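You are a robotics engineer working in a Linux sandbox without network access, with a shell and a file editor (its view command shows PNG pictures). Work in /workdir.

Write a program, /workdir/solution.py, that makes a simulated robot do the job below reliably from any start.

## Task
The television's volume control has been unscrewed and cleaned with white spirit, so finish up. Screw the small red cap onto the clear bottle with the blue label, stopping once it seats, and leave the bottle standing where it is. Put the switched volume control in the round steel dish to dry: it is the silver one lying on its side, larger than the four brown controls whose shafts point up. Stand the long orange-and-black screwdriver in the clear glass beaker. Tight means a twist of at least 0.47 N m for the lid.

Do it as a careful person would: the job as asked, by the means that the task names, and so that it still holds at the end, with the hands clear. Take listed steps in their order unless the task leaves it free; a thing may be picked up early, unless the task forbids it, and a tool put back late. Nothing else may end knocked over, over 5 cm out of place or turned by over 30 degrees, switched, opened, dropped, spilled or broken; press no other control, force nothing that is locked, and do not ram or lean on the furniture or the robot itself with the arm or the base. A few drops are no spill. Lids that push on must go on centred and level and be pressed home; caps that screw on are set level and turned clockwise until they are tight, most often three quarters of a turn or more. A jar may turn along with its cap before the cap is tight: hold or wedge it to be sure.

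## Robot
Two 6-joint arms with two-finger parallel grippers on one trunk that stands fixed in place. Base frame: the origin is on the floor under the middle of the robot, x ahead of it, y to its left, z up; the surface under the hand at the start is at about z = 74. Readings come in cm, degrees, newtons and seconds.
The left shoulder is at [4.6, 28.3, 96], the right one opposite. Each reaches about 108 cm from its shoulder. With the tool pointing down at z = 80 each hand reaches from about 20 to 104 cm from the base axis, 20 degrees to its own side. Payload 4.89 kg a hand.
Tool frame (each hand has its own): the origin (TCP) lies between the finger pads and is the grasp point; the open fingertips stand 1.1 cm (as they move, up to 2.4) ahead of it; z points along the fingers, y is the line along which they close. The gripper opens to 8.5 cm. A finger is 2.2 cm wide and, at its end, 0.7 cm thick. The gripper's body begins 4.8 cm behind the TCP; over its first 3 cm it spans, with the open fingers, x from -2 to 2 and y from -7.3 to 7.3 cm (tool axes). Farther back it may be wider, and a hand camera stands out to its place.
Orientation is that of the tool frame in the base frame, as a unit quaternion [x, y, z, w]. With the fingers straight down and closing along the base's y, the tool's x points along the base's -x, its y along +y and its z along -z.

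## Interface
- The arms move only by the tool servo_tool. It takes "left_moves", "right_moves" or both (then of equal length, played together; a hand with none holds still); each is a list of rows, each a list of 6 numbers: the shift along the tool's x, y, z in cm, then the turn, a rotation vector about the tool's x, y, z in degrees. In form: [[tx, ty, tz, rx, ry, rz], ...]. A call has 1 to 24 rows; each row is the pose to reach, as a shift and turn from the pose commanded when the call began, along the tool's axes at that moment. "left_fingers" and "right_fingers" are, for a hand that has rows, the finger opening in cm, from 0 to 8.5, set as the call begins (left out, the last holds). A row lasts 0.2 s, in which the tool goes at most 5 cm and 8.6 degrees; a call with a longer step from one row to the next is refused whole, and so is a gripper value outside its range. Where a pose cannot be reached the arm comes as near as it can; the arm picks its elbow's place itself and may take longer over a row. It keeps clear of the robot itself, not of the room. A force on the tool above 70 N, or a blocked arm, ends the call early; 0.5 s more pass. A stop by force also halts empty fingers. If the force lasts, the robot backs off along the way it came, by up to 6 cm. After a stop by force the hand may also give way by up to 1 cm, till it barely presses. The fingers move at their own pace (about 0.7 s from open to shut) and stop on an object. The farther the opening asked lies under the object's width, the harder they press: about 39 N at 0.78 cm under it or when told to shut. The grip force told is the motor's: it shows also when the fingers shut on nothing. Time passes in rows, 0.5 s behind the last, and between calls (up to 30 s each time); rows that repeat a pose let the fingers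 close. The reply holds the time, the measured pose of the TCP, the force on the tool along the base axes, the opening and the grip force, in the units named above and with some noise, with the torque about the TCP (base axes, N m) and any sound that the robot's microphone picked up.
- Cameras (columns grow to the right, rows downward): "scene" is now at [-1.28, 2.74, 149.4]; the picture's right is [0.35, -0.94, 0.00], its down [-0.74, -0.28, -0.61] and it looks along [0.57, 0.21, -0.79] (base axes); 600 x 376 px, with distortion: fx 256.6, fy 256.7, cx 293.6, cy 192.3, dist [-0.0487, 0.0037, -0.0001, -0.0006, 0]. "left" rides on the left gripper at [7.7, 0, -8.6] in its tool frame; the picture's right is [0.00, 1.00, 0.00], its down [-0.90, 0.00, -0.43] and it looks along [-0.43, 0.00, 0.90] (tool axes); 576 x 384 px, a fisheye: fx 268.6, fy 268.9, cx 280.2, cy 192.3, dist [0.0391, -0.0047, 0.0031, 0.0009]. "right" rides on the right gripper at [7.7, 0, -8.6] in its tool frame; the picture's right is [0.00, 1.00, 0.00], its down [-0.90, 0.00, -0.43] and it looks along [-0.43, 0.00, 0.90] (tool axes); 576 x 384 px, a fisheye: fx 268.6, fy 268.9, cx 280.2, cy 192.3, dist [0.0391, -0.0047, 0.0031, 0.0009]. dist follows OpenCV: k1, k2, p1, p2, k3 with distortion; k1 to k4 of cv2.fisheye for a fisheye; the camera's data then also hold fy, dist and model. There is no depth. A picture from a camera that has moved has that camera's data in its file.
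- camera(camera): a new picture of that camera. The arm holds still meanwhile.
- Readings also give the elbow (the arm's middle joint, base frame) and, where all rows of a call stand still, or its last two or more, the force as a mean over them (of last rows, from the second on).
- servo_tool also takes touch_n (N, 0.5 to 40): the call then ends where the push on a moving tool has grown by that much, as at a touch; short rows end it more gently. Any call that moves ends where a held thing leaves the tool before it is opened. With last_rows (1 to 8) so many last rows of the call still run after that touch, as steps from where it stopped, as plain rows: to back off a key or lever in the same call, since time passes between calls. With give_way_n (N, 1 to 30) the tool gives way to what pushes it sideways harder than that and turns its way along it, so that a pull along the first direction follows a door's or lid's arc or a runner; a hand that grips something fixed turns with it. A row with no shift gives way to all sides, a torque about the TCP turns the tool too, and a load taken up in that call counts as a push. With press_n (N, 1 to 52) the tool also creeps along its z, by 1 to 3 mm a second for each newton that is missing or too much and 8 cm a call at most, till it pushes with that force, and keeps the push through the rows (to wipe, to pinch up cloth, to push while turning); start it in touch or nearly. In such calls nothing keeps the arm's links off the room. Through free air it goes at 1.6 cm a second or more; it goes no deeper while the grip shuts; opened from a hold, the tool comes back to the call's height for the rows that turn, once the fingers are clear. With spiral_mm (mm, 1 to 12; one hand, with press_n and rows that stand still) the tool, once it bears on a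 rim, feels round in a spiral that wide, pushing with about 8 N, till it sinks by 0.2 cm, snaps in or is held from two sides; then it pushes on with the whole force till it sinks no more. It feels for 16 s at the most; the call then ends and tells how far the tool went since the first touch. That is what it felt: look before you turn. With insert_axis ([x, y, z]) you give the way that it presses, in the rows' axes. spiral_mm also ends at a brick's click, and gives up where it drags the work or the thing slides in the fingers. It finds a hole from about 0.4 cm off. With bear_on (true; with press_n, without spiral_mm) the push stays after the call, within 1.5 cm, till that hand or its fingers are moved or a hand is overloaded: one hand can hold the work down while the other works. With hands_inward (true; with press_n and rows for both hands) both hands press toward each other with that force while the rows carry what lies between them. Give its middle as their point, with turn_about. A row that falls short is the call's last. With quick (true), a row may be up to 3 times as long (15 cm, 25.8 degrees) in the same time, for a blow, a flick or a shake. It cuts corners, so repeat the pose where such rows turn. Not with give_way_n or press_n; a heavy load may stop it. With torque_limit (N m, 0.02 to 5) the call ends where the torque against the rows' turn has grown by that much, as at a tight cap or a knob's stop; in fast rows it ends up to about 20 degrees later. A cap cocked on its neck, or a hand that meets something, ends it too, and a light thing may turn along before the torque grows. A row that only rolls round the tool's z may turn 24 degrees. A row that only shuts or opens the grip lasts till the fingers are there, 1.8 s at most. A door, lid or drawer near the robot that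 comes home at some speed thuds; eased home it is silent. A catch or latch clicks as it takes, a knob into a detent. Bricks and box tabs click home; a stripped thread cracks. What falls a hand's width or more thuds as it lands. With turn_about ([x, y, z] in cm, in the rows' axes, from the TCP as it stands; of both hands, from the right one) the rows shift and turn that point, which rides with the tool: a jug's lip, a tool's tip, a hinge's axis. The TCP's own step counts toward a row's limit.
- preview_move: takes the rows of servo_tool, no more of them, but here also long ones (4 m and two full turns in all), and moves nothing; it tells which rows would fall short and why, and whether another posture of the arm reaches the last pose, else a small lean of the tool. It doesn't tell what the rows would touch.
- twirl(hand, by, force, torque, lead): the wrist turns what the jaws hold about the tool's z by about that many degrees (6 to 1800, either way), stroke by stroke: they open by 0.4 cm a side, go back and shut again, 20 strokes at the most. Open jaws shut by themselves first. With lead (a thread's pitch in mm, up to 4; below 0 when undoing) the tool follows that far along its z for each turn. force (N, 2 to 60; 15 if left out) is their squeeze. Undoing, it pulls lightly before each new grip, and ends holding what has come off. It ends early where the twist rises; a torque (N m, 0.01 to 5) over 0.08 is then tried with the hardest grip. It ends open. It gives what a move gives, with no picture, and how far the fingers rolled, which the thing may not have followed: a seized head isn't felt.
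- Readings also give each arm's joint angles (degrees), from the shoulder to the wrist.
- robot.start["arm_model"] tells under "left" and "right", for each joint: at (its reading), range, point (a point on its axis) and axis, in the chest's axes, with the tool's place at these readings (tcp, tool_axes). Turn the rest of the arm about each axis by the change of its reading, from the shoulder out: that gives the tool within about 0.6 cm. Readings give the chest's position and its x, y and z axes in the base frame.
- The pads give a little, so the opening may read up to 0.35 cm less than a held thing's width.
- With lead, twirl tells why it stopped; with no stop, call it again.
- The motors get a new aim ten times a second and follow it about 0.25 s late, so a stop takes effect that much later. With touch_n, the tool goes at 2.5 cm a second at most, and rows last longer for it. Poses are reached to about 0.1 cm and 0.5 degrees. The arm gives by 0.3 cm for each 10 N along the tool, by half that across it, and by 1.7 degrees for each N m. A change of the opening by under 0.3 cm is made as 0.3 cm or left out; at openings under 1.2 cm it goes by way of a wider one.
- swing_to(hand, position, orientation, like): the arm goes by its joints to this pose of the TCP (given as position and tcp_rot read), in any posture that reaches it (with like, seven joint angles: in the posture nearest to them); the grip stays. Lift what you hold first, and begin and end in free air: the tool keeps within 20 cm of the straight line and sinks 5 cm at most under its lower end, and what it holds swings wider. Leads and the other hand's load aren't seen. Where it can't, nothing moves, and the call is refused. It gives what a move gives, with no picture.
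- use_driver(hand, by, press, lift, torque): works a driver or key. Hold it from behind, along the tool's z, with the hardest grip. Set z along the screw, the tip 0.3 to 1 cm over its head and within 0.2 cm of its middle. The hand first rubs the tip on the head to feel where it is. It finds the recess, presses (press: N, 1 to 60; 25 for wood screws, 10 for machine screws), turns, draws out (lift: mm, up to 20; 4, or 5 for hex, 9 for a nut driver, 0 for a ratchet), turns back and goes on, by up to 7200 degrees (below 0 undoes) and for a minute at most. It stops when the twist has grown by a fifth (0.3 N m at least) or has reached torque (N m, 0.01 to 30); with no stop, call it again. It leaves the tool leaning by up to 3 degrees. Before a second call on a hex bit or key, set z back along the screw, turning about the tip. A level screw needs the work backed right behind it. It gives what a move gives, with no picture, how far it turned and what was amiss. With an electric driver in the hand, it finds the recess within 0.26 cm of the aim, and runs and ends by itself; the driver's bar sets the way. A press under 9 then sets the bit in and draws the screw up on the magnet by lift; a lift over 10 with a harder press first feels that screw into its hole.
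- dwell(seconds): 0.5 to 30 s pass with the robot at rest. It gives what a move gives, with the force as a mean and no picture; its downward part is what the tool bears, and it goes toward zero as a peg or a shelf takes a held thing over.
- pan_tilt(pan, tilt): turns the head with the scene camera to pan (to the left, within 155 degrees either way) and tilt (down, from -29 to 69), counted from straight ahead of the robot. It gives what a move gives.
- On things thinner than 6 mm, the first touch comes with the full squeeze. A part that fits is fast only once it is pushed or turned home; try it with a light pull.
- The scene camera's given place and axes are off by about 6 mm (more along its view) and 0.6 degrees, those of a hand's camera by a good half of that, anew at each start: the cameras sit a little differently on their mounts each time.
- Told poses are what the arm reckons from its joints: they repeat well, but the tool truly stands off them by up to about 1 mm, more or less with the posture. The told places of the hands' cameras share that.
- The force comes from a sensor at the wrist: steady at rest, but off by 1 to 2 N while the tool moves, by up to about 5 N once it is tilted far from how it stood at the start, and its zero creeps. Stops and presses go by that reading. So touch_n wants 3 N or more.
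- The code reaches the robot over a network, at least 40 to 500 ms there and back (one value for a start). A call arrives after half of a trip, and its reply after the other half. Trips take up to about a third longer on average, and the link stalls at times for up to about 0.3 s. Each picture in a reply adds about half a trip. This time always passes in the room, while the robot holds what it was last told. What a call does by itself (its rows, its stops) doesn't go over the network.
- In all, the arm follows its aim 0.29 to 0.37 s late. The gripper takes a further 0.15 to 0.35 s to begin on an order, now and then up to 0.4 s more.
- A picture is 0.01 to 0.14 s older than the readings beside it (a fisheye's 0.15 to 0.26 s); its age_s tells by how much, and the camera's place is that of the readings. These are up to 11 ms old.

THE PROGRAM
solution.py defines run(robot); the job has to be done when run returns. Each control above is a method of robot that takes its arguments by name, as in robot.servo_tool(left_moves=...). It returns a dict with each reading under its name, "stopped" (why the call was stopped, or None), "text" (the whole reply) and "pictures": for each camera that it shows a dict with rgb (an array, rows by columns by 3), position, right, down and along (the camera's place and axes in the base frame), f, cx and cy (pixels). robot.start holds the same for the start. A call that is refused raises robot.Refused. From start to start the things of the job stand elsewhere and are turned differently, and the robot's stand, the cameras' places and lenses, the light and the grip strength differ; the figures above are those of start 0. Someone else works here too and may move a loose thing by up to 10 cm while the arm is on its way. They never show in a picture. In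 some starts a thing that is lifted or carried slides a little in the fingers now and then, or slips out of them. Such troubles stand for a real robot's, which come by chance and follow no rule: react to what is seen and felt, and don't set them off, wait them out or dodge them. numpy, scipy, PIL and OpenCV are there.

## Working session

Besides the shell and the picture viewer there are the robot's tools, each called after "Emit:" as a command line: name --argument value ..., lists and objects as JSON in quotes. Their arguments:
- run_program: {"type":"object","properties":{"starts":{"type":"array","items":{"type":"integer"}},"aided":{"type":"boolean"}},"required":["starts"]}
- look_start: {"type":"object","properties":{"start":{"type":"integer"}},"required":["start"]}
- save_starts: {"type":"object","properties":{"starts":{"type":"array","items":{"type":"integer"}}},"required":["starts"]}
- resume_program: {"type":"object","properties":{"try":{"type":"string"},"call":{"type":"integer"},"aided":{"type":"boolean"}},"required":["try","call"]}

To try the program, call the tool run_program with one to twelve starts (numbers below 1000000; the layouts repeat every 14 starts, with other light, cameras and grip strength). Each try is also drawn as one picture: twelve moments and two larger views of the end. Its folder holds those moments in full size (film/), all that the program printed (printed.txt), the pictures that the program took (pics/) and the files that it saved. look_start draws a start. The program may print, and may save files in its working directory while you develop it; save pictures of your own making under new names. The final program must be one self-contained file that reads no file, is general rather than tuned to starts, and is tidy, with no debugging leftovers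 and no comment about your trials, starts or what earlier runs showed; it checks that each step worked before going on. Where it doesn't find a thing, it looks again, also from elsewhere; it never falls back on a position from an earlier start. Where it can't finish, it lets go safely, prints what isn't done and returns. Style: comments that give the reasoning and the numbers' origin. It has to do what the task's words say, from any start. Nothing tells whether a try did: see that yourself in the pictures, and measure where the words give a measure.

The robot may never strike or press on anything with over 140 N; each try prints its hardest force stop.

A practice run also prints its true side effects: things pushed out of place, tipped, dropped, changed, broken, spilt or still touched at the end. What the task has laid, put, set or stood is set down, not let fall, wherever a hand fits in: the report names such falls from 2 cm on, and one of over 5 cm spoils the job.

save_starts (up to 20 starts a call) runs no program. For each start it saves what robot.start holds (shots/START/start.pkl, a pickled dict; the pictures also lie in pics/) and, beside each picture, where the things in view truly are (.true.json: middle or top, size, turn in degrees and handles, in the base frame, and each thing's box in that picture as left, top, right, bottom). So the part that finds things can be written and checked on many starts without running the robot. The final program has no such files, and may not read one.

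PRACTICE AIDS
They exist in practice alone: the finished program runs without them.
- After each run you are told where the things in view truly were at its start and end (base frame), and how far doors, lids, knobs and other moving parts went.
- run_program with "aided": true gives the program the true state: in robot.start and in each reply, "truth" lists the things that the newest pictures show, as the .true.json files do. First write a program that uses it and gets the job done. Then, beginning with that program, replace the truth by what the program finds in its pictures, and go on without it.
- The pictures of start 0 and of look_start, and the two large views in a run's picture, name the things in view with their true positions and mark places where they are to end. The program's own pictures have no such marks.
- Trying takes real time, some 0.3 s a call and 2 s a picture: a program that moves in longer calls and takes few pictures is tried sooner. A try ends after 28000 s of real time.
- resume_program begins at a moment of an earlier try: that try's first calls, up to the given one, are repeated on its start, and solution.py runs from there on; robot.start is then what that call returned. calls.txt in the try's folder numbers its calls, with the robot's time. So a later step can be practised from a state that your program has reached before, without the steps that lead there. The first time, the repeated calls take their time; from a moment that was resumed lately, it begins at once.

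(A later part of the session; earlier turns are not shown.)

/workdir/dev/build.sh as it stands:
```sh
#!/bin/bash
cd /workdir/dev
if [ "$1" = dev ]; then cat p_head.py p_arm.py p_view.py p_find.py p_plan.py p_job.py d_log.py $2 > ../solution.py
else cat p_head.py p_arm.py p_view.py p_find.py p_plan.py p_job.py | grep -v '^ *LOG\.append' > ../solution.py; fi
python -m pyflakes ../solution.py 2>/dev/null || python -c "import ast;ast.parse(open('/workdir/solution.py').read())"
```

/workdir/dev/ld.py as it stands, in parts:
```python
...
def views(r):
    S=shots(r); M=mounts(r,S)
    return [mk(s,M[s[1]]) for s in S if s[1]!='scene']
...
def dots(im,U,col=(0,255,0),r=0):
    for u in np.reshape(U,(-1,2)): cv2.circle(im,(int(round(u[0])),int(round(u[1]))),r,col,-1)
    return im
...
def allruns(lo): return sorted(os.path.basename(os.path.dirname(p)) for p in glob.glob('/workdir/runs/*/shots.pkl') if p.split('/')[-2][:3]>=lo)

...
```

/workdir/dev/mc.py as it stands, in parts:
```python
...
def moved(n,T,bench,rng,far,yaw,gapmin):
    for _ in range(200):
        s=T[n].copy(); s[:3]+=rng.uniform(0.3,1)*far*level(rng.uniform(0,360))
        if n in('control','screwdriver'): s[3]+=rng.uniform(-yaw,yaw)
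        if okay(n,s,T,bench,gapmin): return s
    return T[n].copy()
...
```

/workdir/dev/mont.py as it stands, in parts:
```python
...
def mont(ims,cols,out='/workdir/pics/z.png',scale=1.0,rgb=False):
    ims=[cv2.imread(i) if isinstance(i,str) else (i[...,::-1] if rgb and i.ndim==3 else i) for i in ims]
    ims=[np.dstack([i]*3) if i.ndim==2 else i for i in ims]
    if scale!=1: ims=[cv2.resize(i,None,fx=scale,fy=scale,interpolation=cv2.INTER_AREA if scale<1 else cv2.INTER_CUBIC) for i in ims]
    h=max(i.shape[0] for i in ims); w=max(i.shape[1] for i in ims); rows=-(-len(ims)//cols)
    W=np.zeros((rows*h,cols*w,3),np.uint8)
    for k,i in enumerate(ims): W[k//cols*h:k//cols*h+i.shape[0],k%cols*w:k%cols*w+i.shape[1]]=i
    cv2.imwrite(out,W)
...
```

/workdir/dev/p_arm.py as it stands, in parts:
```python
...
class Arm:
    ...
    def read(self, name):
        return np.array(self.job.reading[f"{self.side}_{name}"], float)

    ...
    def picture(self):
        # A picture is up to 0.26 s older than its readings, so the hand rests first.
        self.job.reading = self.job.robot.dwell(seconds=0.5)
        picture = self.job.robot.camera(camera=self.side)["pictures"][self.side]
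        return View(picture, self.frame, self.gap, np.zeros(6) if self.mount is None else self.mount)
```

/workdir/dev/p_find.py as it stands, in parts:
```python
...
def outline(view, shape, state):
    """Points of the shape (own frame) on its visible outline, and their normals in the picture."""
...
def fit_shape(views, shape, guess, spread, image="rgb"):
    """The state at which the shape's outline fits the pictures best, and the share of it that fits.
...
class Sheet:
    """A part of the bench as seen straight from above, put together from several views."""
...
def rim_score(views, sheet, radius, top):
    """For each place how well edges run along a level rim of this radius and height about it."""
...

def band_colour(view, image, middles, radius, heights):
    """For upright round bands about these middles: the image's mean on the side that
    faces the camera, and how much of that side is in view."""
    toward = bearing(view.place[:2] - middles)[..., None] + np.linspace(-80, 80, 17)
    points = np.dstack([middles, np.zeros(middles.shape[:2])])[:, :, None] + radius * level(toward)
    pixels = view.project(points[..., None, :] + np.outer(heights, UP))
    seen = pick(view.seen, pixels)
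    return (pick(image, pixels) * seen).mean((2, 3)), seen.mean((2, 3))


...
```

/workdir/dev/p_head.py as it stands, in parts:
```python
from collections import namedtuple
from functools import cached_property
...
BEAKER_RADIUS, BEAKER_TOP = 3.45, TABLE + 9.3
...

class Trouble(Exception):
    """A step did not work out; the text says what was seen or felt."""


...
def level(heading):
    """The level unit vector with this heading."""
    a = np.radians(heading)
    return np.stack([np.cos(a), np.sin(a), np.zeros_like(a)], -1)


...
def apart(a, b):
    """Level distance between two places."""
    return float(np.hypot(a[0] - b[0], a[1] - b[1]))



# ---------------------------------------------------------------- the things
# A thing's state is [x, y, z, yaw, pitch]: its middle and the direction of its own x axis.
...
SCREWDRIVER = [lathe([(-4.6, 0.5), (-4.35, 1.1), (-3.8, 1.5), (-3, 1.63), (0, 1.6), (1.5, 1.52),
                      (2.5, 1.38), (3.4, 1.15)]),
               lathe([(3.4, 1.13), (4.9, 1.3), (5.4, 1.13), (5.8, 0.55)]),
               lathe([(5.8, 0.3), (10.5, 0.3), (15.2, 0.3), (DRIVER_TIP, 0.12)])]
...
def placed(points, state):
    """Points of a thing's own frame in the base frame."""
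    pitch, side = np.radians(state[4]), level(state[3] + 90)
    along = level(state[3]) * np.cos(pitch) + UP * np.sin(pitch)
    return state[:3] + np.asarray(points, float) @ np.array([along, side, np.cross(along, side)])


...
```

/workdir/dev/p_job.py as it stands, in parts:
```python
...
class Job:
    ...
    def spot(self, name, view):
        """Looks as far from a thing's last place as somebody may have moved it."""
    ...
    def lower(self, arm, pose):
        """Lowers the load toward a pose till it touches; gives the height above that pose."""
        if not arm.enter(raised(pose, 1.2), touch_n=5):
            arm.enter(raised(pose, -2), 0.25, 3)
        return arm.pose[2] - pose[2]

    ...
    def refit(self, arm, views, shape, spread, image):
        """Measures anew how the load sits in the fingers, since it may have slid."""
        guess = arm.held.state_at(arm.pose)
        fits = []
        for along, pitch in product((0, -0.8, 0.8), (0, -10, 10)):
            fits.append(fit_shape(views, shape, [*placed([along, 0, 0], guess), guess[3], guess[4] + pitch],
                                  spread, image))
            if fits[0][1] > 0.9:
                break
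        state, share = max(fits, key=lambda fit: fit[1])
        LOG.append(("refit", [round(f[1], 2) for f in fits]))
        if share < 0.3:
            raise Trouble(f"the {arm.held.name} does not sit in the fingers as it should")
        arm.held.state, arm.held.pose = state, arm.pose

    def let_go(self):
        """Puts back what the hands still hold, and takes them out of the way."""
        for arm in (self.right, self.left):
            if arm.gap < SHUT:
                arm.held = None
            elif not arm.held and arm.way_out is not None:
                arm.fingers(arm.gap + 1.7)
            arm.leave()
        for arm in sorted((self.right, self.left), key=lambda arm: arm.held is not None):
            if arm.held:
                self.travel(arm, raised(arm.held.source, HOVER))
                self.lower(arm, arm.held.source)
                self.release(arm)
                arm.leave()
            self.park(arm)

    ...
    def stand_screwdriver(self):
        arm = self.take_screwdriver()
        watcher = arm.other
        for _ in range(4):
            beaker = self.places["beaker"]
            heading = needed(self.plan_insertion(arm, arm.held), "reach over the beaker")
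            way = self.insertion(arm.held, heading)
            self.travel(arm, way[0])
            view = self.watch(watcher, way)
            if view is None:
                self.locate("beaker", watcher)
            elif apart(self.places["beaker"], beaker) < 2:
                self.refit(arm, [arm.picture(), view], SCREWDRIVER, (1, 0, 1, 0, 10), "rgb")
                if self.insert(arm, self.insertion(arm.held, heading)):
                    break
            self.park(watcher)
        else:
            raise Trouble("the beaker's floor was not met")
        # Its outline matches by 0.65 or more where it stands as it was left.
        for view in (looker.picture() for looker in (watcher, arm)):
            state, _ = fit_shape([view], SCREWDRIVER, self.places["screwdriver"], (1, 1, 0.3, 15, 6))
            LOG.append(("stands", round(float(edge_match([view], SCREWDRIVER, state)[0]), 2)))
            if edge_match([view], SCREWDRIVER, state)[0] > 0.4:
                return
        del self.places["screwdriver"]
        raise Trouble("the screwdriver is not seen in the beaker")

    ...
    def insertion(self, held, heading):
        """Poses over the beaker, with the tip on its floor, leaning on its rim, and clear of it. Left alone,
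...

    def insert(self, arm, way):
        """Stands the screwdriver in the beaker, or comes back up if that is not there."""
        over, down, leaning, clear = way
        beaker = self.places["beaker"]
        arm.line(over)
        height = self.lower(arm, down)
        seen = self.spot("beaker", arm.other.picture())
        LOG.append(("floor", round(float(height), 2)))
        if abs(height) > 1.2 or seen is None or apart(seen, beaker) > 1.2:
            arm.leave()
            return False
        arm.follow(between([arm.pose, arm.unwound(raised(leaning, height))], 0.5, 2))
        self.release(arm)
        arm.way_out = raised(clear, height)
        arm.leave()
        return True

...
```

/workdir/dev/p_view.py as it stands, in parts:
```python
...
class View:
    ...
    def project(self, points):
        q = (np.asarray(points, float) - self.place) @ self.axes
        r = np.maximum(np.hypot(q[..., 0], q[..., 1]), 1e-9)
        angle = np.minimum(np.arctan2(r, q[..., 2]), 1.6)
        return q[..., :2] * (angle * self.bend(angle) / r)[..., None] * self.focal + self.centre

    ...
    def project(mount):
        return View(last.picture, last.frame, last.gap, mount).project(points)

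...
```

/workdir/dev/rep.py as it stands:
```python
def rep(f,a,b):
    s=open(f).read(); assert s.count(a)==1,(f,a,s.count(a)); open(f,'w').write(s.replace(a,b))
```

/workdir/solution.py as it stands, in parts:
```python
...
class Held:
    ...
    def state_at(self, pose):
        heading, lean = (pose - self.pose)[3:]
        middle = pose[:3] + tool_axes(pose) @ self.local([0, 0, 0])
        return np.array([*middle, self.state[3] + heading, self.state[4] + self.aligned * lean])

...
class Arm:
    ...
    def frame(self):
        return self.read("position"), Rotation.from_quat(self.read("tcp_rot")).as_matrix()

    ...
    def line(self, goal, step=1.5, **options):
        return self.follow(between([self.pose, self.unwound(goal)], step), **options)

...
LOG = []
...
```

```bash
cd /workdir/runs; grep -n "stand_screwdriver" -A60 032_start70/log.txt | cut -c1-190 | tail -42; echo ======; grep -n "stand_screwdriver" -A70 032_start75/log.txt | cut -c1-190 | tail -48; grep -n "dish NONE" -B6 -A8 032_start75/log.txt | cut -c1-190
```

```text
88: 289.6 > stand_screwdriver
89- 289.6 > pick_up screwdriver
90- 294.8   pic17 right [ 58.6 -17.1  87.3 -84.4 -40.1]
91- 294.8   find beaker [ 73.7 -13.3  83.3   0.   90. ] err [-0.1  0.3  4.6]
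92- 294.8       [0.87, 0.0]
93- 294.8   find screwdriver [ 58.4 -16.2  75.5  95.5  -4.3] err [-0.12 -0.04  0.  ] -0 truepitch 0.0
94- 294.8       [0.4, 0.0, 0.92, 0.48]
95- 304.7    right [ 58.46 -17.11  76.77 -84.56 -40.15] F [ 0.3 -0.3  1.4] gap 3.35 44.9  []
96- 321.3       ('reach over the beaker', 2.5)
97- 321.3 > watch
98- 326.6   pic18 left [ 69.2   6.8 102.3 -77.3  60.1]
99- 326.6   find beaker [ 73.8 -14.   83.3   0.   90. ] err [ 0.  -0.4  4.6]
100- 326.6       [0.62, 0.0]
101- 328.9   pic19 right [ 75.9 -12.7 102.5  12.3  33.5]
102- 328.9   refit [ 76.4 -12.6 101.3 192.5 -85. ] err [-0.37 -0.    0.  ] 2 truepitch -73.4
103- 328.9       ('refit', [0.56, 0.58, 0.42, 0.57, 0.58, 0.43, 0.46, 0.51, 0.33])
104- 328.9 > insert
105- 338.3    right [ 74.65 -13.82  90.68  12.37  26.28] F [ 1.1 -0.8  1.1] gap 3.25 44.9 stopped in row 9 (right hand): the force on the tool changed by as much as was a []
106- 339.5   pic20 left [ 69.2   6.8 102.3 -77.3  60.1]
107- 339.5   find beaker [ 72.9 -14.1  83.3   0.   90. ] err [ 0.  -0.3  4.6]
108- 339.5       [0.52, 0.0]
109- 345.1    right [ 78.   -13.05  89.71  12.55  14.38] F [ 0.6 -0.7  0.9] gap 4.92 0.1  []
110- 346.9       ('floor', -0.41)
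111- 348.2 TRUTH moved screwdriver [73.2, -14.2, 84.2] [74.4, -13.5, 83.7]
112- 348.2   pic21 left [ 69.2   6.8 102.3 -77.3  60.1]
113- 348.2       ('stands', 0.41)
114- 348.2 > let_go
115- 355.9 end cpu 27 pics 22
======
84: 300.3 > stand_screwdriver
85- 300.3 > pick_up screwdriver
86- 306.8   pic17 right [  52.6  -19.6   87.3 -133.8  -40.1]
87- 306.8   find beaker [ 72.2 -34.3  83.3   0.   90. ] err [0.2 0.1 4.6]
88- 306.8       [0.87, 0.0]
89- 306.8   find screwdriver [ 53.1 -18.9  75.5  46.4  -4.3] err [0.01 0.04 0.  ] -1 truepitch 0.0
90- 306.8       [0.51, 0.0, 0.92, 0.4]
91- 316.7    right [  52.56  -19.46   76.73 -133.68  -40.12] F [ 0.2 -0.5 -0.2] gap 3.32 28.8  []
92- 336.3       ('reach over the beaker', 2.5)
93- 336.3 > watch
94- 342.1   pic18 left [ 74.  -13.7 102.4 -94.6  60.1]
95- 342.1   find beaker [ 72.3 -34.4  83.3   0.   90. ] err [0.3 0.  4.6]
96- 342.1       [0.58, 0.0]
97- 344.4   pic19 right [ 74.6 -34.4 102.4  -4.8  33.8]
98- 344.4   refit [ 75.5 -34.5 101.2 175.3 -78. ] err [-0.13 -0.01 -0.05] -1 truepitch -73.5
99- 344.4       ('refit', [0.6, 0.41, 0.61, 0.61, 0.47, 0.61, 0.63, 0.44, 0.54])
100- 344.4 > insert
101- 353.5    right [ 72.76 -34.42  91.    -5.08  33.74] F [ 0.1 -1.3  1.3] gap 3.32 29.4 stopped in row 8 (right hand): the force on the tool changed by as much as was a []
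102- 354.8   pic20 left [ 74.  -13.7 102.4 -94.6  60.1]
103- 354.8   find beaker NONE
104- 354.8       [0.47, 0.0]
105- 358.0       ('floor', -0.01)
106- 364.1       ('reach over the beaker', 2.5)
107- 364.1 > watch
108- 370.1   pic21 left [ 74.1 -13.8 102.2 -94.8  60.1]
109- 370.1   find beaker [ 72.2 -34.5  83.3   0.   90. ] err [ 0.2 -0.1  4.6]
110- 370.1       [0.58, 0.0]
111- 372.3   pic22 right [ 74.7 -34.6 102.5  -4.6  33.8]
112- 372.3   refit [ 75.6 -34.7 101.4 175.5 -78. ] err [-0.09  0.05 -0.01] -2 truepitch -73.5
113- 372.3       ('refit', [0.73, 0.47, 0.73, 0.73, 0.47, 0.71, 0.7, 0.54, 0.59])
114- 372.3 > insert
115- 381.9    right [ 72.65 -34.58  91.    -5.08  33.74] F [ 0.7 -1.2  0.3] gap 3.32 28.9 stopped in row 7 (right hand): the force on the tool changed by as much as was a []
116- 383.1   pic23 left [ 74.1 -13.8 102.2 -94.8  60.1]
117- 383.1   find beaker [ 72.3 -34.4  83.3   0.   90. ] err [0.3 0.  4.6]
118- 383.1       [0.47, 0.0]
119- 388.6    right [ 75.98 -34.8   90.13  -5.08  21.94] F [ 0.2 -0.4 -0.1] gap 5.03 0.1  []
120- 390.5       ('floor', 0.04)
121- 391.7 TRUTH moved screwdriver [72.0, -34.5, 84.5] [73.7, -34.4, 83.7]
122- 391.7   pic24 left [ 74.1 -13.8 102.2 -94.8  60.1]
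123- 391.7       ('stands', 0.75)
124- 391.7 > let_go
125- 399.6 end cpu 27 pics 25
73- 281.7   find dish [58.7 28.  78.2  0.  90. ] err [0.1 0.  2.1]
74- 281.7       ('reach into the dish', 0.5) [0.69, 0.15]
75- 289.1    left [ 58.69  29.01  77.92  95.51 -50.08] F [-3.  -0.9  1.4] gap 3.6 29.4 stopped in row 7 (left hand): the force on the tool changed by as much as was as []
76- 291.2    left [ 58.69  29.    77.93  95.58 -49.58] F [-3.2 -0.9  0.4] gap 5.32 0.1  []
77- 293.7       ('reach into the dish', 0.5)
78- 295.0   pic16 left [ 58.4  28.8  88.5  95.7 -50.1]
79: 295.0   find dish NONE
80- 295.0       [0.45, 0.14]
81- 295.0       [0.44 0.33 0.4  0.41]
82- 295.0 > let_go
83- 300.3 > survey
84- 300.3 > stand_screwdriver
85- 300.3 > pick_up screwdriver
86- 306.8   pic17 right [  52.6  -19.6   87.3 -133.8  -40.1]
87- 306.8   find beaker [ 72.2 -34.3  83.3   0.   90. ] err [0.2 0.1 4.6]
```

```bash
cd /workdir/runs; grep -n "TROUBLE" -B4 -A4 032_start73/log.txt | cut -c1-220; cat ../dev/ld.py; tail -30 032_start73/calls.txt | cut -c1-200 | head -5
```

```text
96- 314.0   find screwdriver [ 50.9 -10.2  75.5  49.8  -4.3] err [-0.05  0.02  0.  ] 1 truepitch 0.0
97- 314.0       [0.5, 0.0, 0.92, 0.46]
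98- 322.8    right [  50.3   -10.79   76.7  -130.17  -40.  ] F [ 2.7 -1.6  0.8] gap 3.33 38.3  []
99- 329.5    right [  60.88  -10.69   79.64 -130.45  -40.37] F [1.8 0.5 5.7] gap 0.0 29.3 stopped in row 12 (right hand): the held thing left the tool; the commanded pose []
100: 329.5 TROUBLE the screwdriver slipped out of the fingers
101- 329.5 > let_go
102- 330.7    right [  57.6   -10.81   81.68 -130.65  -40.16] F [ 3.  -1.8  0.6] gap 0.0 28.2 stopped in row 3 (right hand): the held thing left the tool; the commanded pose  []
103: 330.7 TROUBLE the right arm stopped: stopped in row 3 (right hand): the held thing left the tool; the commanded pose is now the measured one
104- 330.7 > let_go
105- 335.8 > survey
106- 339.3   pic20 right [ 51.  -34.  104.  -19.8 -21.8]
107- 343.1   pic21 right [ 65.  -50.1 108.1 -20.1   0. ]
import pickle,glob,sys,os,time
for f in ['p_head.py','p_arm.py','p_view.py','p_find.py','p_plan.py','p_job.py']:
    if os.path.exists('/workdir/dev/'+f): exec(compile(open('/workdir/dev/'+f).read(),f,'exec'))
from mont import mont
np.set_printoptions(suppress=True,precision=2,linewidth=200)
def shots(r): return pickle.load(open(f'/workdir/runs/{r}/shots.pkl','rb'))
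def frame(rd,c): return np.array(rd[c+'_position']),Rotation.from_quat(rd[c+'_tcp_rot']).as_matrix()
RUNS=sorted(os.path.basename(os.path.dirname(p)) for p in glob.glob('/workdir/runs/0[01]*/shots.pkl') if p.split('/')[-2][:3] in('006','007','010'))
def mk(s,m=np.zeros(6)):
    v=View(s[2],frame(s[3],s[1]),s[3][s[1]+'_finger_gap'],m); v.tag,v.cam,v.rd,v.T=s[0],s[1],s[3],s[4]; v.places,v.held=(s[5],s[6]) if len(s)>5 else (None,None); return v
def mounts(r,S):
    f=f'/workdir/runs/{r}/mount.pkl'
    if not os.path.exists(f):
        M={}
        for c in ('left','right'):
            M[c],sh=calibrate([mk(s) for s in S if s[0]=='survey' and s[1]==c][:4])
            if sh<0.9: print('calib',r,c,sh)
        pickle.dump(M,open(f,'wb'))
    return pickle.load(open(f,'rb'))
def views(r):
    S=shots(r); M=mounts(r,S)
    return [mk(s,M[s[1]]) for s in S if s[1]!='scene']
def crop(v,c,half,size=200,im=None):
    u=v.project(np.array(c,float)[:3]); h=270*half/np.linalg.norm(v.place-c[:3]); k=size/(2*h)
    A=np.array([[k,0,-k*(u[0]-h)],[0,k,-k*(u[1]-h)]])
    return cv2.warpAffine(v.picture['rgb'] if im is None else im,A,(size,size),flags=cv2.INTER_CUBIC),lambda px:np.asarray(px)@A[:,:2].T+A[:,2]
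def dots(im,U,col=(0,255,0),r=0):
    for u in np.reshape(U,(-1,2)): cv2.circle(im,(int(round(u[0])),int(round(u[1]))),r,col,-1)
    return im
def u8(a,k=255): return np.clip(a*k,0,255).astype(np.uint8)
LOG=[]
def true(v,n):
    t=v.T[n]; c=t['handles'][0] if n=='screwdriver' else t['centre']; return np.array([*c,t['yaw'],0.])
def err(s,t,n): return 'NONE' if s is None else ' '.join(f'{a:5.2f}' for a in s[:2]-t[:2])+(f' {wrap(s[3]-t[3]):5.1f}' if n in('control','screwdriver') else '')

def hpose(v):
    p,A=v.frame; h=bearing(A[:,1])-90; return pose_at(p,h,np.degrees(np.arctan2(A[:,2]@level(h),-A[2,2])))
def allruns(lo): return sorted(os.path.basename(os.path.dirname(p)) for p in glob.glob('/workdir/runs/*/shots.pkl') if p.split('/')[-2][:3]>=lo)

class FakeRobot:
    def __init__(s,n): s.start=pickle.load(open(f'/workdir/shots/{n%14}/start.pkl','rb'))
def fakejob(r,i):
    """Job as it was at picture i (bench from the first survey)."""
    V=views(r); j=Job(FakeRobot(int(r.split('start')[1]))); j.bench=Bench(V[:8]); sv=[v for v in V if v.tag=='single_out_control'][0]
    j.places=dict(sv.places); j.bench.leave_out(j.places)
    first=[v for v in V if 'control' in v.places][0]
    j.places['control']=first.places['control']; j.bench.leave_out(j.places)
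    j.places=dict(V[i].places); j.reading=V[i].rd; return j,V
def culprit(room,pose):
    good,b,rad=room.arm.solve(pose,room.gap,room.load); b=b[0]
    out=np.linalg.norm(b[:,None,:2]-room.posts[:,:2],axis=-1)-room.posts[:,2]; over=b[:,None,2]-room.posts[:,3]
    P=(np.hypot(np.maximum(out,0),np.maximum(over,0))+np.minimum(np.maximum(out,over),0)).min(1)-rad
    B=room.bench.distance(b)-rad; O=(cdist(b,room.other)-room.other_radii).min(1)-rad; T=np.where(rad>0.55,b[:,2]-TABLE,99)-rad
    return good[0],[(n,round(float(a.min()),1),int(a.argmin()),np.round(b[a.argmin()],0).tolist()) for n,a in (('post',P),('bench',B),('other',O),('table',T))]
198 370.3 s camera
199 380.0 s servo_tool
200 385.0 s servo_tool
201 386.2 s dwell
202 386.4 s camera
```

```bash
cd /workdir/runs; grep -h "refit \[.*truepitch" 0[23]*/log.txt -A1 | grep -v '^--' | paste - - | sed 's/  */ /g' | cut -c1-170; cat ../dev/mont.py
```

```text
 322.2 refit [ 76.1 2.6 101.3 562.9 -78.1] err [-0.11 -0.06 0.02] 1 truepitch -73.7	 322.2 ('refit', [0.58, 0.57, 0.58, 0.62, 0.38, 0.28, 0.58, 0.4, 0.59])
 344.4 refit [ 67. -32.5 101.2 176.4 -77.6] err [-0.14 -0.02 -0.08] 1 truepitch -73.7	 344.4 ('refit', [0.69, 0.68, 0.68, 0.69, 0.69, 0.57, 0.59, 0.46, 0.66])
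 301.1 refit [ 50.3 -34.3 101.2 153.5 -77.4] err [-0. 0.1 0.07] 3 truepitch -73.4	 301.1 ('refit', [0.49, 0.29, 0.5, 0.5, 0.27, 0.5, 0.49, 0.28, 0.46])
 440.3 refit [ 61.7 -21.6 101.4 186.6 -76.9] err [-0.13 -0.01 0. ] -0 truepitch -73.4	 440.3 ('refit', [0.52, 0.48, 0.52, 0.49, 0.37, 0.49, 0.49, 0.42, 0.48])
 459.9 refit [ 74.5 -44.7 101.4 166.8 -77.2] err [-0.02 -0.01 0.08] -3 truepitch -73.2	 459.9 ('refit', [0.52, 0.5, 0.53, 0.52, 0.41, 0.54, 0.53, 0.53, 0.18])
 313.5 refit [ 69.5 -6.7 101.5 198.4 -76.4] err [-0.16 -0.09 -0.03] 1 truepitch -72.8	 313.5 ('refit', [0.48, 0.36, 0.47, 0.48, 0.43, 0.47, 0.47, 0.4, 0.37])
 403.5 refit [ 60.1 -19.7 101.3 189.1 -77.4] err [ 0.07 0.03 -0.09] -2 truepitch -74.2	 403.5 ('refit', [0.43, 0.37, 0.43, 0.44, 0.38, 0.43, 0.47, 0.4, 0.45])
 431.6 refit [ 79.7 -3.9 101.4 179. -77.9] err [ 0.02 -0.05 -0.08] 7 truepitch -73.7	 431.6 ('refit', [0.57, 0.39, 0.58, 0.57, 0.42, 0.57, 0.51, 0.41, 0.31])
 370.0 refit [ 72.5 -36.8 101.3 173. -77.5] err [ 0.03 0.04 -0.05] 4 truepitch -73.2	 370.0 ('refit', [0.59, 0.6, 0.59, 0.59, 0.59, 0.59, 0.6, 0.59, 0.46])
 316.8 refit [ 80.8 7.3 101.4 565.1 -77.8] err [-0.1 -0.09 0.06] -1 truepitch -73.8	 316.8 ('refit', [0.68, 0.51, 0.56, 0.68, 0.5, 0.48, 0.69, 0.54, 0.5])
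 293.8 refit [ 67.2 -32.4 101.2 536.5 -77.7] err [ 0.09 -0.1 0.02] -8 truepitch -72.4	 293.8 ('refit', [0.52, 0.53, 0.3, 0.53, 0.32, 0.36, 0.48, 0.52, 0.3])
 551.9 refit [ 75.2 -34.6 101.3 175.5 -77.7] err [-0.1 0.04 -0.01] 1 truepitch -73.4	 551.9 ('refit', [0.62, 0.6, 0.62, 0.62, 0.43, 0.6, 0.62, 0.59, 0.61])
 339.5 refit [ 56.6 -4.5 101.4 564.1 -77.4] err [-0.22 -0.03 0. ] 2 truepitch -73.6	 339.5 ('refit', [0.54, 0.48, 0.55, 0.54, 0.27, 0.54, 0.58, 0.31, 0.42])
 364.9 refit [ 56.6 -3.9 101.3 565. -78. ] err [-0.14 -0.02 0. ] 2 truepitch -74.5	 364.9 ('refit', [0.49, 0.5, 0.49, 0.5, 0.48, 0.48, 0.51, 0.52, 0.36])
 390.5 refit [ 56.4 -3.8 101.4 564.6 -78.3] err [-0.13 -0.13 0.07] 2 truepitch -74.2	 390.5 ('refit', [0.5, 0.49, 0.51, 0.51, 0.4, 0.52, 0.47, 0.55, 0.38])
 341.5 refit [ 73. -10.9 101.3 194.5 -77.8] err [-0.03 -0.07 -0.05] 3 truepitch -73.0	 341.5 ('refit', [0.46, 0.38, 0.36, 0.46, 0.29, 0.38, 0.47, 0.32, 0.31])
 313.2 refit [ 50.8 -32.9 101.4 534.6 -77.5] err [-0.17 0.09 0.11] -1 truepitch -73.5	 313.2 ('refit', [0.48, 0.48, 0.49, 0.48, 0.51, 0.35, 0.48, 0.47, 0.4])
 300.6 refit [ 61.6 -21.6 101.1 547.1 -77.5] err [-0.23 -0.05 -0.15] 0 truepitch -72.4	 300.6 ('refit', [0.52, 0.58, 0.51, 0.51, 0.49, 0.5, 0.54, 0.63, 0.53])
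 377.7 refit [ 74.3 -44.8 101.1 526.3 -78. ] err [-0.19 -0.04 -0.07] 3 truepitch -73.3	 377.7 ('refit', [0.53, 0.54, 0.52, 0.53, 0.56, 0.54, 0.55, 0.57, 0.36])
 342.7 refit [ 69.4 -6.5 101. 198.6 -77.5] err [-0.01 0.04 -0.19] -2 truepitch -72.4	 342.7 ('refit', [0.43, 0.44, 0.42, 0.42, 0.35, 0.33, 0.46, 0.43, 0.46])
 133.2 refit [ 54.1 -20.9 101.3 9.7 -77.1] err [-0.02 -0.01 -0.02] -2 truepitch -73.2	 133.2 ('refit', [0.81, 0.51, 0.81, 0.81, 0.58, 0.78, 0.81, 0.5, 0.81])
 145.5 refit [ 77.3 -0.4 101.3 -100.8 -78.1] err [ 0.02 -0.01 0.15] 0 truepitch -74.2	 145.5 ('refit', [0.59, 0.36, 0.32, 0.58, 0.3, 0.34, 0.6, 0.43, 0.35])
 303.9 refit [ 77.1 -12.6 101.3 192.4 -77.9] err [-0.04 0.04 -0.03] -2 truepitch -74.0	 303.9 ('refit', [0.43, 0.34, 0.32, 0.43, 0.34, 0.34, 0.37, 0.27, 0.28])
 393.9 refit [ 69.4 -39.1 101.5 170.4 -78.3] err [-0.1 0.04 0.03] -4 truepitch -73.4	 393.9 ('refit', [0.54, 0.54, 0.54, 0.54, 0.54, 0.56, 0.45, 0.46, 0.4])
 328.9 refit [ 76.4 -12.6 101.3 192.5 -85. ] err [-0.37 -0. 0. ] 2 truepitch -73.4	 328.9 ('refit', [0.56, 0.58, 0.42, 0.57, 0.58, 0.43, 0.46, 0.51, 0.33])
 340.3 refit [ 72.2 -36.5 101.4 173. -77.3] err [-0.07 0.05 0.09] -1 truepitch -72.5	 340.3 ('refit', [0.49, 0.48, 0.49, 0.48, 0.39, 0.48, 0.48, 0.32, 0.38])
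 337.7 refit [ 76.2 3. 101.3 563.5 -77.5] err [ 0.05 0.07 -0.02] -1 truepitch -73.8	 337.7 ('refit', [0.62, 0.6, 0.61, 0.61, 0.58, 0.35, 0.61, 0.44, 0.6])
 417.2 refit [ 69.1 -39.8 101.3 529.9 -78.1] err [-0.11 0.04 0.11] 1 truepitch -74.2	 417.2 ('refit', [0.62, 0.62, 0.62, 0.62, 0.59, 0.64, 0.62, 0.63, 0.43])
 296.8 refit [ 66.8 -32.5 101.3 536.2 -77.6] err [-0.1 -0.06 0.02] -2 truepitch -73.5	 296.8 ('refit', [0.57, 0.61, 0.51, 0.59, 0.5, 0.48, 0.47, 0.43, 0.42])
 344.4 refit [ 75.5 -34.5 101.2 175.3 -78. ] err [-0.13 -0.01 -0.05] -1 truepitch -73.5	 344.4 ('refit', [0.6, 0.41, 0.61, 0.61, 0.47, 0.61, 0.63, 0.44, 0.54])
 372.3 refit [ 75.6 -34.7 101.4 175.5 -78. ] err [-0.09 0.05 -0.01] -2 truepitch -73.5	 372.3 ('refit', [0.73, 0.47, 0.73, 0.73, 0.47, 0.71, 0.7, 0.54, 0.59])
 324.3 refit [ 56.5 -4.5 101.4 564.4 -78.5] err [-0.1 -0.14 0.01] -1 truepitch -74.1	 324.3 ('refit', [0.81, 0.5, 0.81, 0.81, 0.44, 0.81, 0.8, 0.47, 0.65])
 400.1 refit [ 73.2 -11.2 101.4 194.2 -78. ] err [-0.05 0.02 0.01] 4 truepitch -74.3	 400.1 ('refit', [0.53, 0.52, 0.44, 0.53, 0.48, 0.46, 0.48, 0.42, 0.43])
 356.0 refit [ 50.8 -32.8 101.2 534.1 -77.1] err [ 0.01 0.09 -0.27] 0 truepitch -73.4	 356.0 ('refit', [0.7, 0.61, 0.45, 0.7, 0.59, 0.44, 0.66, 0.5, 0.33])
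 520.1 refit [ 61.6 -21.8 101.3 187.2 -76.8] err [-0.15 -0.12 0.03] 0 truepitch -73.2	 520.1 ('refit', [0.45, 0.33, 0.45, 0.46, 0.32, 0.45, 0.44, 0.28, 0.44])
import sys,cv2,numpy as np
def mont(ims,cols,out='/workdir/pics/z.png',scale=1.0,rgb=False):
    ims=[cv2.imread(i) if isinstance(i,str) else (i[...,::-1] if rgb and i.ndim==3 else i) for i in ims]
    ims=[np.dstack([i]*3) if i.ndim==2 else i for i in ims]
    if scale!=1: ims=[cv2.resize(i,None,fx=scale,fy=scale,interpolation=cv2.INTER_AREA if scale<1 else cv2.INTER_CUBIC) for i in ims]
    h=max(i.shape[0] for i in ims); w=max(i.shape[1] for i in ims); rows=-(-len(ims)//cols)
    W=np.zeros((rows*h,cols*w,3),np.uint8)
    for k,i in enumerate(ims): W[k//cols*h:k//cols*h+i.shape[0],k%cols*w:k%cols*w+i.shape[1]]=i
    cv2.imwrite(out,W)
if __name__=='__main__': mont(sys.argv[3:],int(sys.argv[1]),scale=float(sys.argv[2]))
```

```bash
cd /workdir/dev; cat > t60.py <<'E'
from ld import *
V=views('032_start70')
ims=[]
for i in (18,19,20,21):
    v=V[i]; im=v.picture['rgb'].copy()
    if v.held:
        st=v.held[0][2]
        p,n=outline(v,SCREWDRIVER,st); dots(im,v.project(placed(p,st)))
    ims.append(im)
mont(ims,2) if 0 else cv2.imwrite('/workdir/pics/z.png',cv2.resize(np.vstack([np.hstack(ims[:2]),np.hstack(ims[2:])]),None,fx=1.4,fy=1.4)[...,::-1])
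E
python t60.py
```

```text
(no output)
```

View /workdir/pics/z.png

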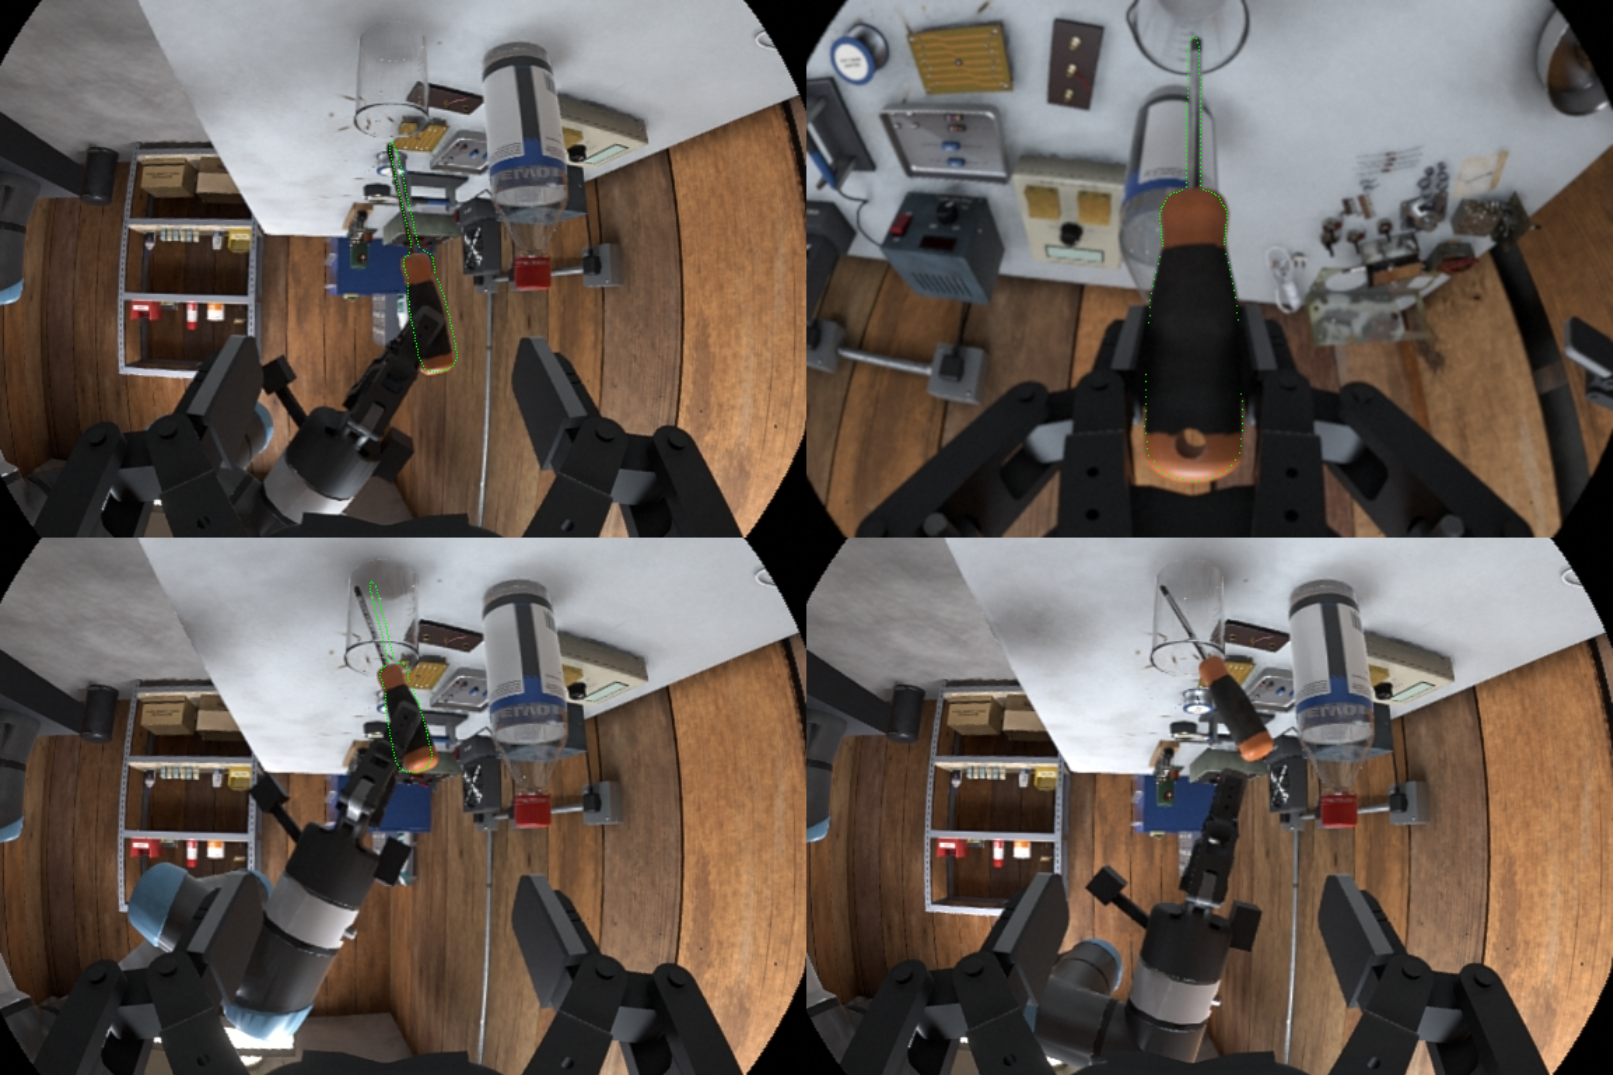

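```bash
cd /workdir/runs; python - <<'E'
import glob,re
for f in sorted(glob.glob('0[23]*/log.txt')):
    L=open(f).read().split('\n'); out=[]
    mode=None
    for i,l in enumerate(L):
        if '> watch' in l: mode='w'
        elif '> insert' in l: mode='i'
        elif '> ' in l: mode=None
        if mode and 'find beaker' in l:
            m=re.search(r'\[([\d.]+), ([\d.]+)\]',L[i+1]); e=re.search(r'err (\[.*\])',l)
            out.append(f"{mode}{m.group(1) if m else L[i+1][-12:]}"+('N' if 'NONE' in l else ''))
    st=re.findall(r"\('stands', ([-\d.]+)",'\n'.join(L))
    if out: print(f[:11],' '.join(out),st)
E
```

```text
022_start44 w0.7 i0.63 ['0.74']
022_start46 w0.67 i0.63 ['0.87']
022_start50 w0.62 i0.56 ['0.8']
022_start51 w0.72 i0.62 ['0.8']
022_start52 w0.58 i0.49 ['0.85']
022_start53 w0.58 i0.51 ['0.85']
022_start54 w0.64 i0.55 ['0.61']
022_start55 w0.68 i0.65 ['0.81']
026_start57 w0.58 i0.56 ['0.81']
026_start58 w0.73 i0.63 ['0.66']
026_start60 w0.73 i0.66 ['0.84']
026_start61 w0.67 i0.61 ['0.71']
026_start62 w0.55 i0.46N w0.54 i0.45N w0.55 i0.47 ['0.8']
026_start63 w0.68 i0.63 ['0.76']
026_start64 w0.63 i0.48 ['0.91']
026_start65 w0.67 i0.56 ['0.87']
026_start66 w0.55 i0.48 ['0.88']
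026_start67 w0.7 i0.59 ['0.89']
031_start68 w0.7 i0.62 ['0.84']
031_start69 w0.67 i0.6 ['0.63']
032_start56 w0.64 i0.52 ['0.65']
032_start59 w0.66 i0.56 ['0.76']
032_start70 w0.62 i0.52 ['0.41']
032_start71 w0.62 i0.53 ['0.76']
032_start72 w0.74 i0.65 ['0.81']
032_start73 w0.65 i0.55 ['0.73']
032_start74 w0.76 i0.69 ['0.76']
032_start75 w0.58 i0.47N w0.58 i0.47 ['0.75']
032_start76 w0.6 i0.47 ['0.78']
032_start77 w0.68 i0.61 ['0.74']
032_start78 w0.67 i0.57 ['0.9']
032_start79 w0.82 i0.72 ['0.8']
```

```bash
cd /workdir/dev; cat > t61.py <<'E'
from ld import *
def near(view, place, r=1.2):
    sheet=Sheet(place,6,0.1)
    return rim_score([view],sheet,BEAKER_RADIUS,BEAKER_TOP)[np.linalg.norm(sheet.xy-place[:2],axis=-1)<r].max()
rng=np.random.default_rng(0); neg=[]
for r in allruns('022'):
    try: V=views(r)
    except Exception as e: continue
    W=[i for i,v in enumerate(V) if v.tag=='insert']
    for i in W[:1]:
        w=[v for v in V[:i] if v.tag=='watch'][-1]; b=V[i].places['beaker']
        a,c=near(w,b),near(V[i],b)
        n=[near(V[i],b[:3]+rng.uniform(5,10)*level(np.array(h,float)))/a for h in range(0,360,45)]
        neg+=n
        print(r,f'{a:.2f} {c:.2f} {c/a:.2f}',np.round(max(n),2))
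print(np.percentile(neg,[50,75,90,95,99]))
E
python t61.py
```

```text
022_start44 0.60 0.53 0.88 0.46
022_start46 0.57 0.53 0.93 0.52
022_start50 0.52 0.46 0.88 0.3
022_start51 0.62 0.52 0.84 0.25
022_start52 0.48 0.39 0.82 0.32
022_start53 0.48 0.41 0.85 0.26
022_start54 0.54 0.45 0.85 0.21
022_start55 0.58 0.55 0.94 0.53
026_start57 0.48 0.46 0.96 0.32
026_start58 0.63 0.53 0.84 0.47
026_start60 0.63 0.56 0.88 0.21
026_start61 0.57 0.51 0.90 0.56
026_start62 0.45 0.36 0.80 0.42
026_start63 0.58 0.53 0.91 0.35
026_start64 0.53 0.38 0.71 0.27
026_start65 0.57 0.46 0.80 0.34
026_start66 0.45 0.38 0.85 0.33
026_start67 0.60 0.49 0.82 0.27
031_start68 0.53 0.45 0.83 0.26
031_start69 0.50 0.43 0.85 0.31
032_start56 0.47 0.35 0.73 0.43
032_start59 0.49 0.39 0.79 0.26
032_start70 0.45 0.35 0.77 0.3
032_start71 0.45 0.36 0.79 0.46
032_start72 0.57 0.48 0.86 0.35
032_start73 0.48 0.38 0.79 0.4
032_start74 0.59 0.52 0.88 0.22
032_start75 0.41 0.30 0.73 0.41
032_start76 0.43 0.30 0.71 0.38
032_start77 0.51 0.44 0.87 0.52
032_start78 0.50 0.40 0.80 0.29
032_start79 0.65 0.55 0.84 0.26
[0.16 0.24 0.32 0.4  0.52]
```

```bash
cd /workdir/dev; cp -r ../dev ../dev_bak_1330; cat > e4.py <<'E'
from rep import rep
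s=open('p_head.py').read()
a=s.index('from collections'); b=s.index('class Trouble')
head='''"""Caps the white spirit bottle, lays the volume control in the dish and stands the screwdriver in the beaker.

Both hand cameras survey the bench. The things are found by colour and outline, and what is left over is
clutter to keep clear of. Each thing is looked at again just before it is gripped or something is set
down on it, since it may have been moved. Each step is checked by touch or by a picture; after a trouble
the hands put back what they hold, the bench is surveyed anew and the step is begun again.
"""
from collections import namedtuple
from functools import cached_property
from itertools import product

import cv2
import numpy as np
from scipy import ndimage
from scipy.optimize import least_squares
from scipy.spatial.distance import cdist
from scipy.spatial.transform import Rotation

# Lengths are in cm, angles in degrees, places in the base frame.
TABLE = 74.0
UP = np.array([0.0, 0.0, 1.0])

# The sizes of the things, as measured in close pictures. The ring is the red seal left on the bottle's neck.
CAP_RADIUS, CAP_HEIGHT = 1.72, 2.2
BOTTLE_RADIUS, BOTTLE_TOP = 3.8, TABLE + 24.3
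RING_RADIUS, RING = 1.75, TABLE + 22.2
DISH_RADIUS, DISH_TOP = 7.3, TABLE + 4.2
BEAKER_RADIUS, BEAKER_TOP = 3.45, TABLE + 9.3
# The screwdriver's length from the middle of its handle to its tip, and its slope when it lies on both.
DRIVER_TIP, DRIVER_SLOPE = 15.9, 4.3
# Heights measured by touch: the mouth of the seated cap, and the floors inside dish and beaker.
CAP_SEAT, DISH_FLOOR, BEAKER_FLOOR = TABLE + 22.5, TABLE + 1.4, TABLE + 0.3

# A hand stops this high over its goal to look: that is above the beaker, and shows the whole screwdriver.
HOVER = 10.5
# The fingers open this much wider than a thing, which leaves 1 cm a side for errors.
SLACK = 2.2
# An opening under this holds nothing; the screwdriver's 0.6 cm shaft may read 0.35 cm less than it is.
SHUT = 0.2
# The leaning hand swings round the bottle in strokes of this angle, which keeps it off the other hand.
STROKE = 70
# The twist aimed at (N m): the 0.47 asked for, and a margin for the sensor's noise and shifting zero.
TIGHT = 0.62
# Poses of the hands from which their cameras together see all of the bench that is within reach.
SURVEY = {"right": [(54, -28, 104, 0, -22), (68, -44, 108, 0, 0), (68, -12, 108, 0, 0), (90, -22, 108, 5, 10)],
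          "left": [(56, 16, 104, 0, -22), (63, 29, 108, 0, 0), (80, 4, 108, -10, 0), (94, 20, 106, -10, 15)]}


'''
s=head+s[b:]
s=s.replace('''a[1] - b[1]))



# ---''','''a[1] - b[1]))


# ---''')
open('p_head.py','w').write(s)

rep('p_find.py','''def band_colour(''','''def rim_shows(view, beaker):
    """How well the beaker's rim shows at this place, or up to 1.2 cm from it."""
    sheet = Sheet(beaker, 6, 0.1)
    near = np.linalg.norm(sheet.xy - sheet.middle, axis=-1) < 1.2
    return rim_score([view], sheet, BEAKER_RADIUS, BEAKER_TOP)[near].max()


def band_colour(''')
rep('p_job.py','''                if self.insert(arm, self.insertion(arm.held, heading)):''','''                if self.insert(arm, self.insertion(arm.held, heading), view):''')
rep('p_job.py','''    def insert(self, arm, way):
        """Stands the screwdriver in the beaker, or comes back up if that is not there."""
        over, down, leaning, clear = way
        beaker = self.places["beaker"]
        arm.line(over)
        height = self.lower(arm, down)
        seen = self.spot("beaker", arm.other.picture())
        LOG.append(("floor", round(float(height), 2)))
        if abs(height) > 1.2 or seen is None or apart(seen, beaker) > 1.2:
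''','''    def insert(self, arm, way, watched):
        """Stands the screwdriver in the beaker, or comes back up if that is no longer where it was watched."""
        over, down, leaning, clear = way
        arm.line(over)
        height = self.lower(arm, down)
        # The bench feels like the beaker's floor, so the rim has to be seen; the handle hides up to 30 % of it.
        before, now = (rim_shows(view, self.places["beaker"]) for view in (watched, arm.other.picture()))
        LOG.append(("floor", round(float(height), 2), round(float(now / before), 2)))
        if abs(height) > 1.2 or now < 0.55 * before:
''')
rep('p_job.py','''        guess = arm.held.state_at(arm.pose)
        fits = []
        for along, pitch in product((0, -0.8, 0.8), (0, -10, 10)):
            fits.append(fit_shape(views, shape, [*placed([along, 0, 0], guess), guess[3], guess[4] + pitch],
                                  spread, image))
            if fits[0][1] > 0.9:
                break
        state, share = max(fits, key=lambda fit: fit[1])
        LOG.append(("refit", [round(f[1], 2) for f in fits]))
''','''        guess = arm.held.state_at(arm.pose)
        state, share = fit_shape(views, shape, guess, spread, image)
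        LOG.append(("refit", [round(share, 2)]))
        # Edges of the clutter behind it can add 0.1 to a fit, so one that starts elsewhere has to gain more.
        beat = share + 0.1
        for along, pitch in product((0, -0.8, 0.8), (0, -10, 10)) if beat < 1 else ():
            slid = (*placed([along, 0, 0], guess), guess[3], guess[4] + pitch)
            other, fit = fit_shape(views, shape, slid, spread, image)
            if fit > beat:
                state, share, beat = other, fit, fit
                LOG.append(("slid", round(fit, 2)))
''')
rep('p_job.py','''            elif not arm.held and arm.way_out is not None:''','''            if not arm.held and arm.way_out is not None:''')
E
python e4.py; ./build.sh; awk 'length>120{print FILENAME": "FNR": "length}' ../solution.py; grep -n LOG ../solution.py; python -m pyflakes --version; python -m pycodestyle --version; python -m flake8 --version; python -m pylint --version
```

```text
../solution.py: 1260: 122
../solution.py: 1642: 121
python3.13: No module named pyflakes
python3.13: No module named pycodestyle
python3.13: No module named flake8
python3.13: No module named pylint
```

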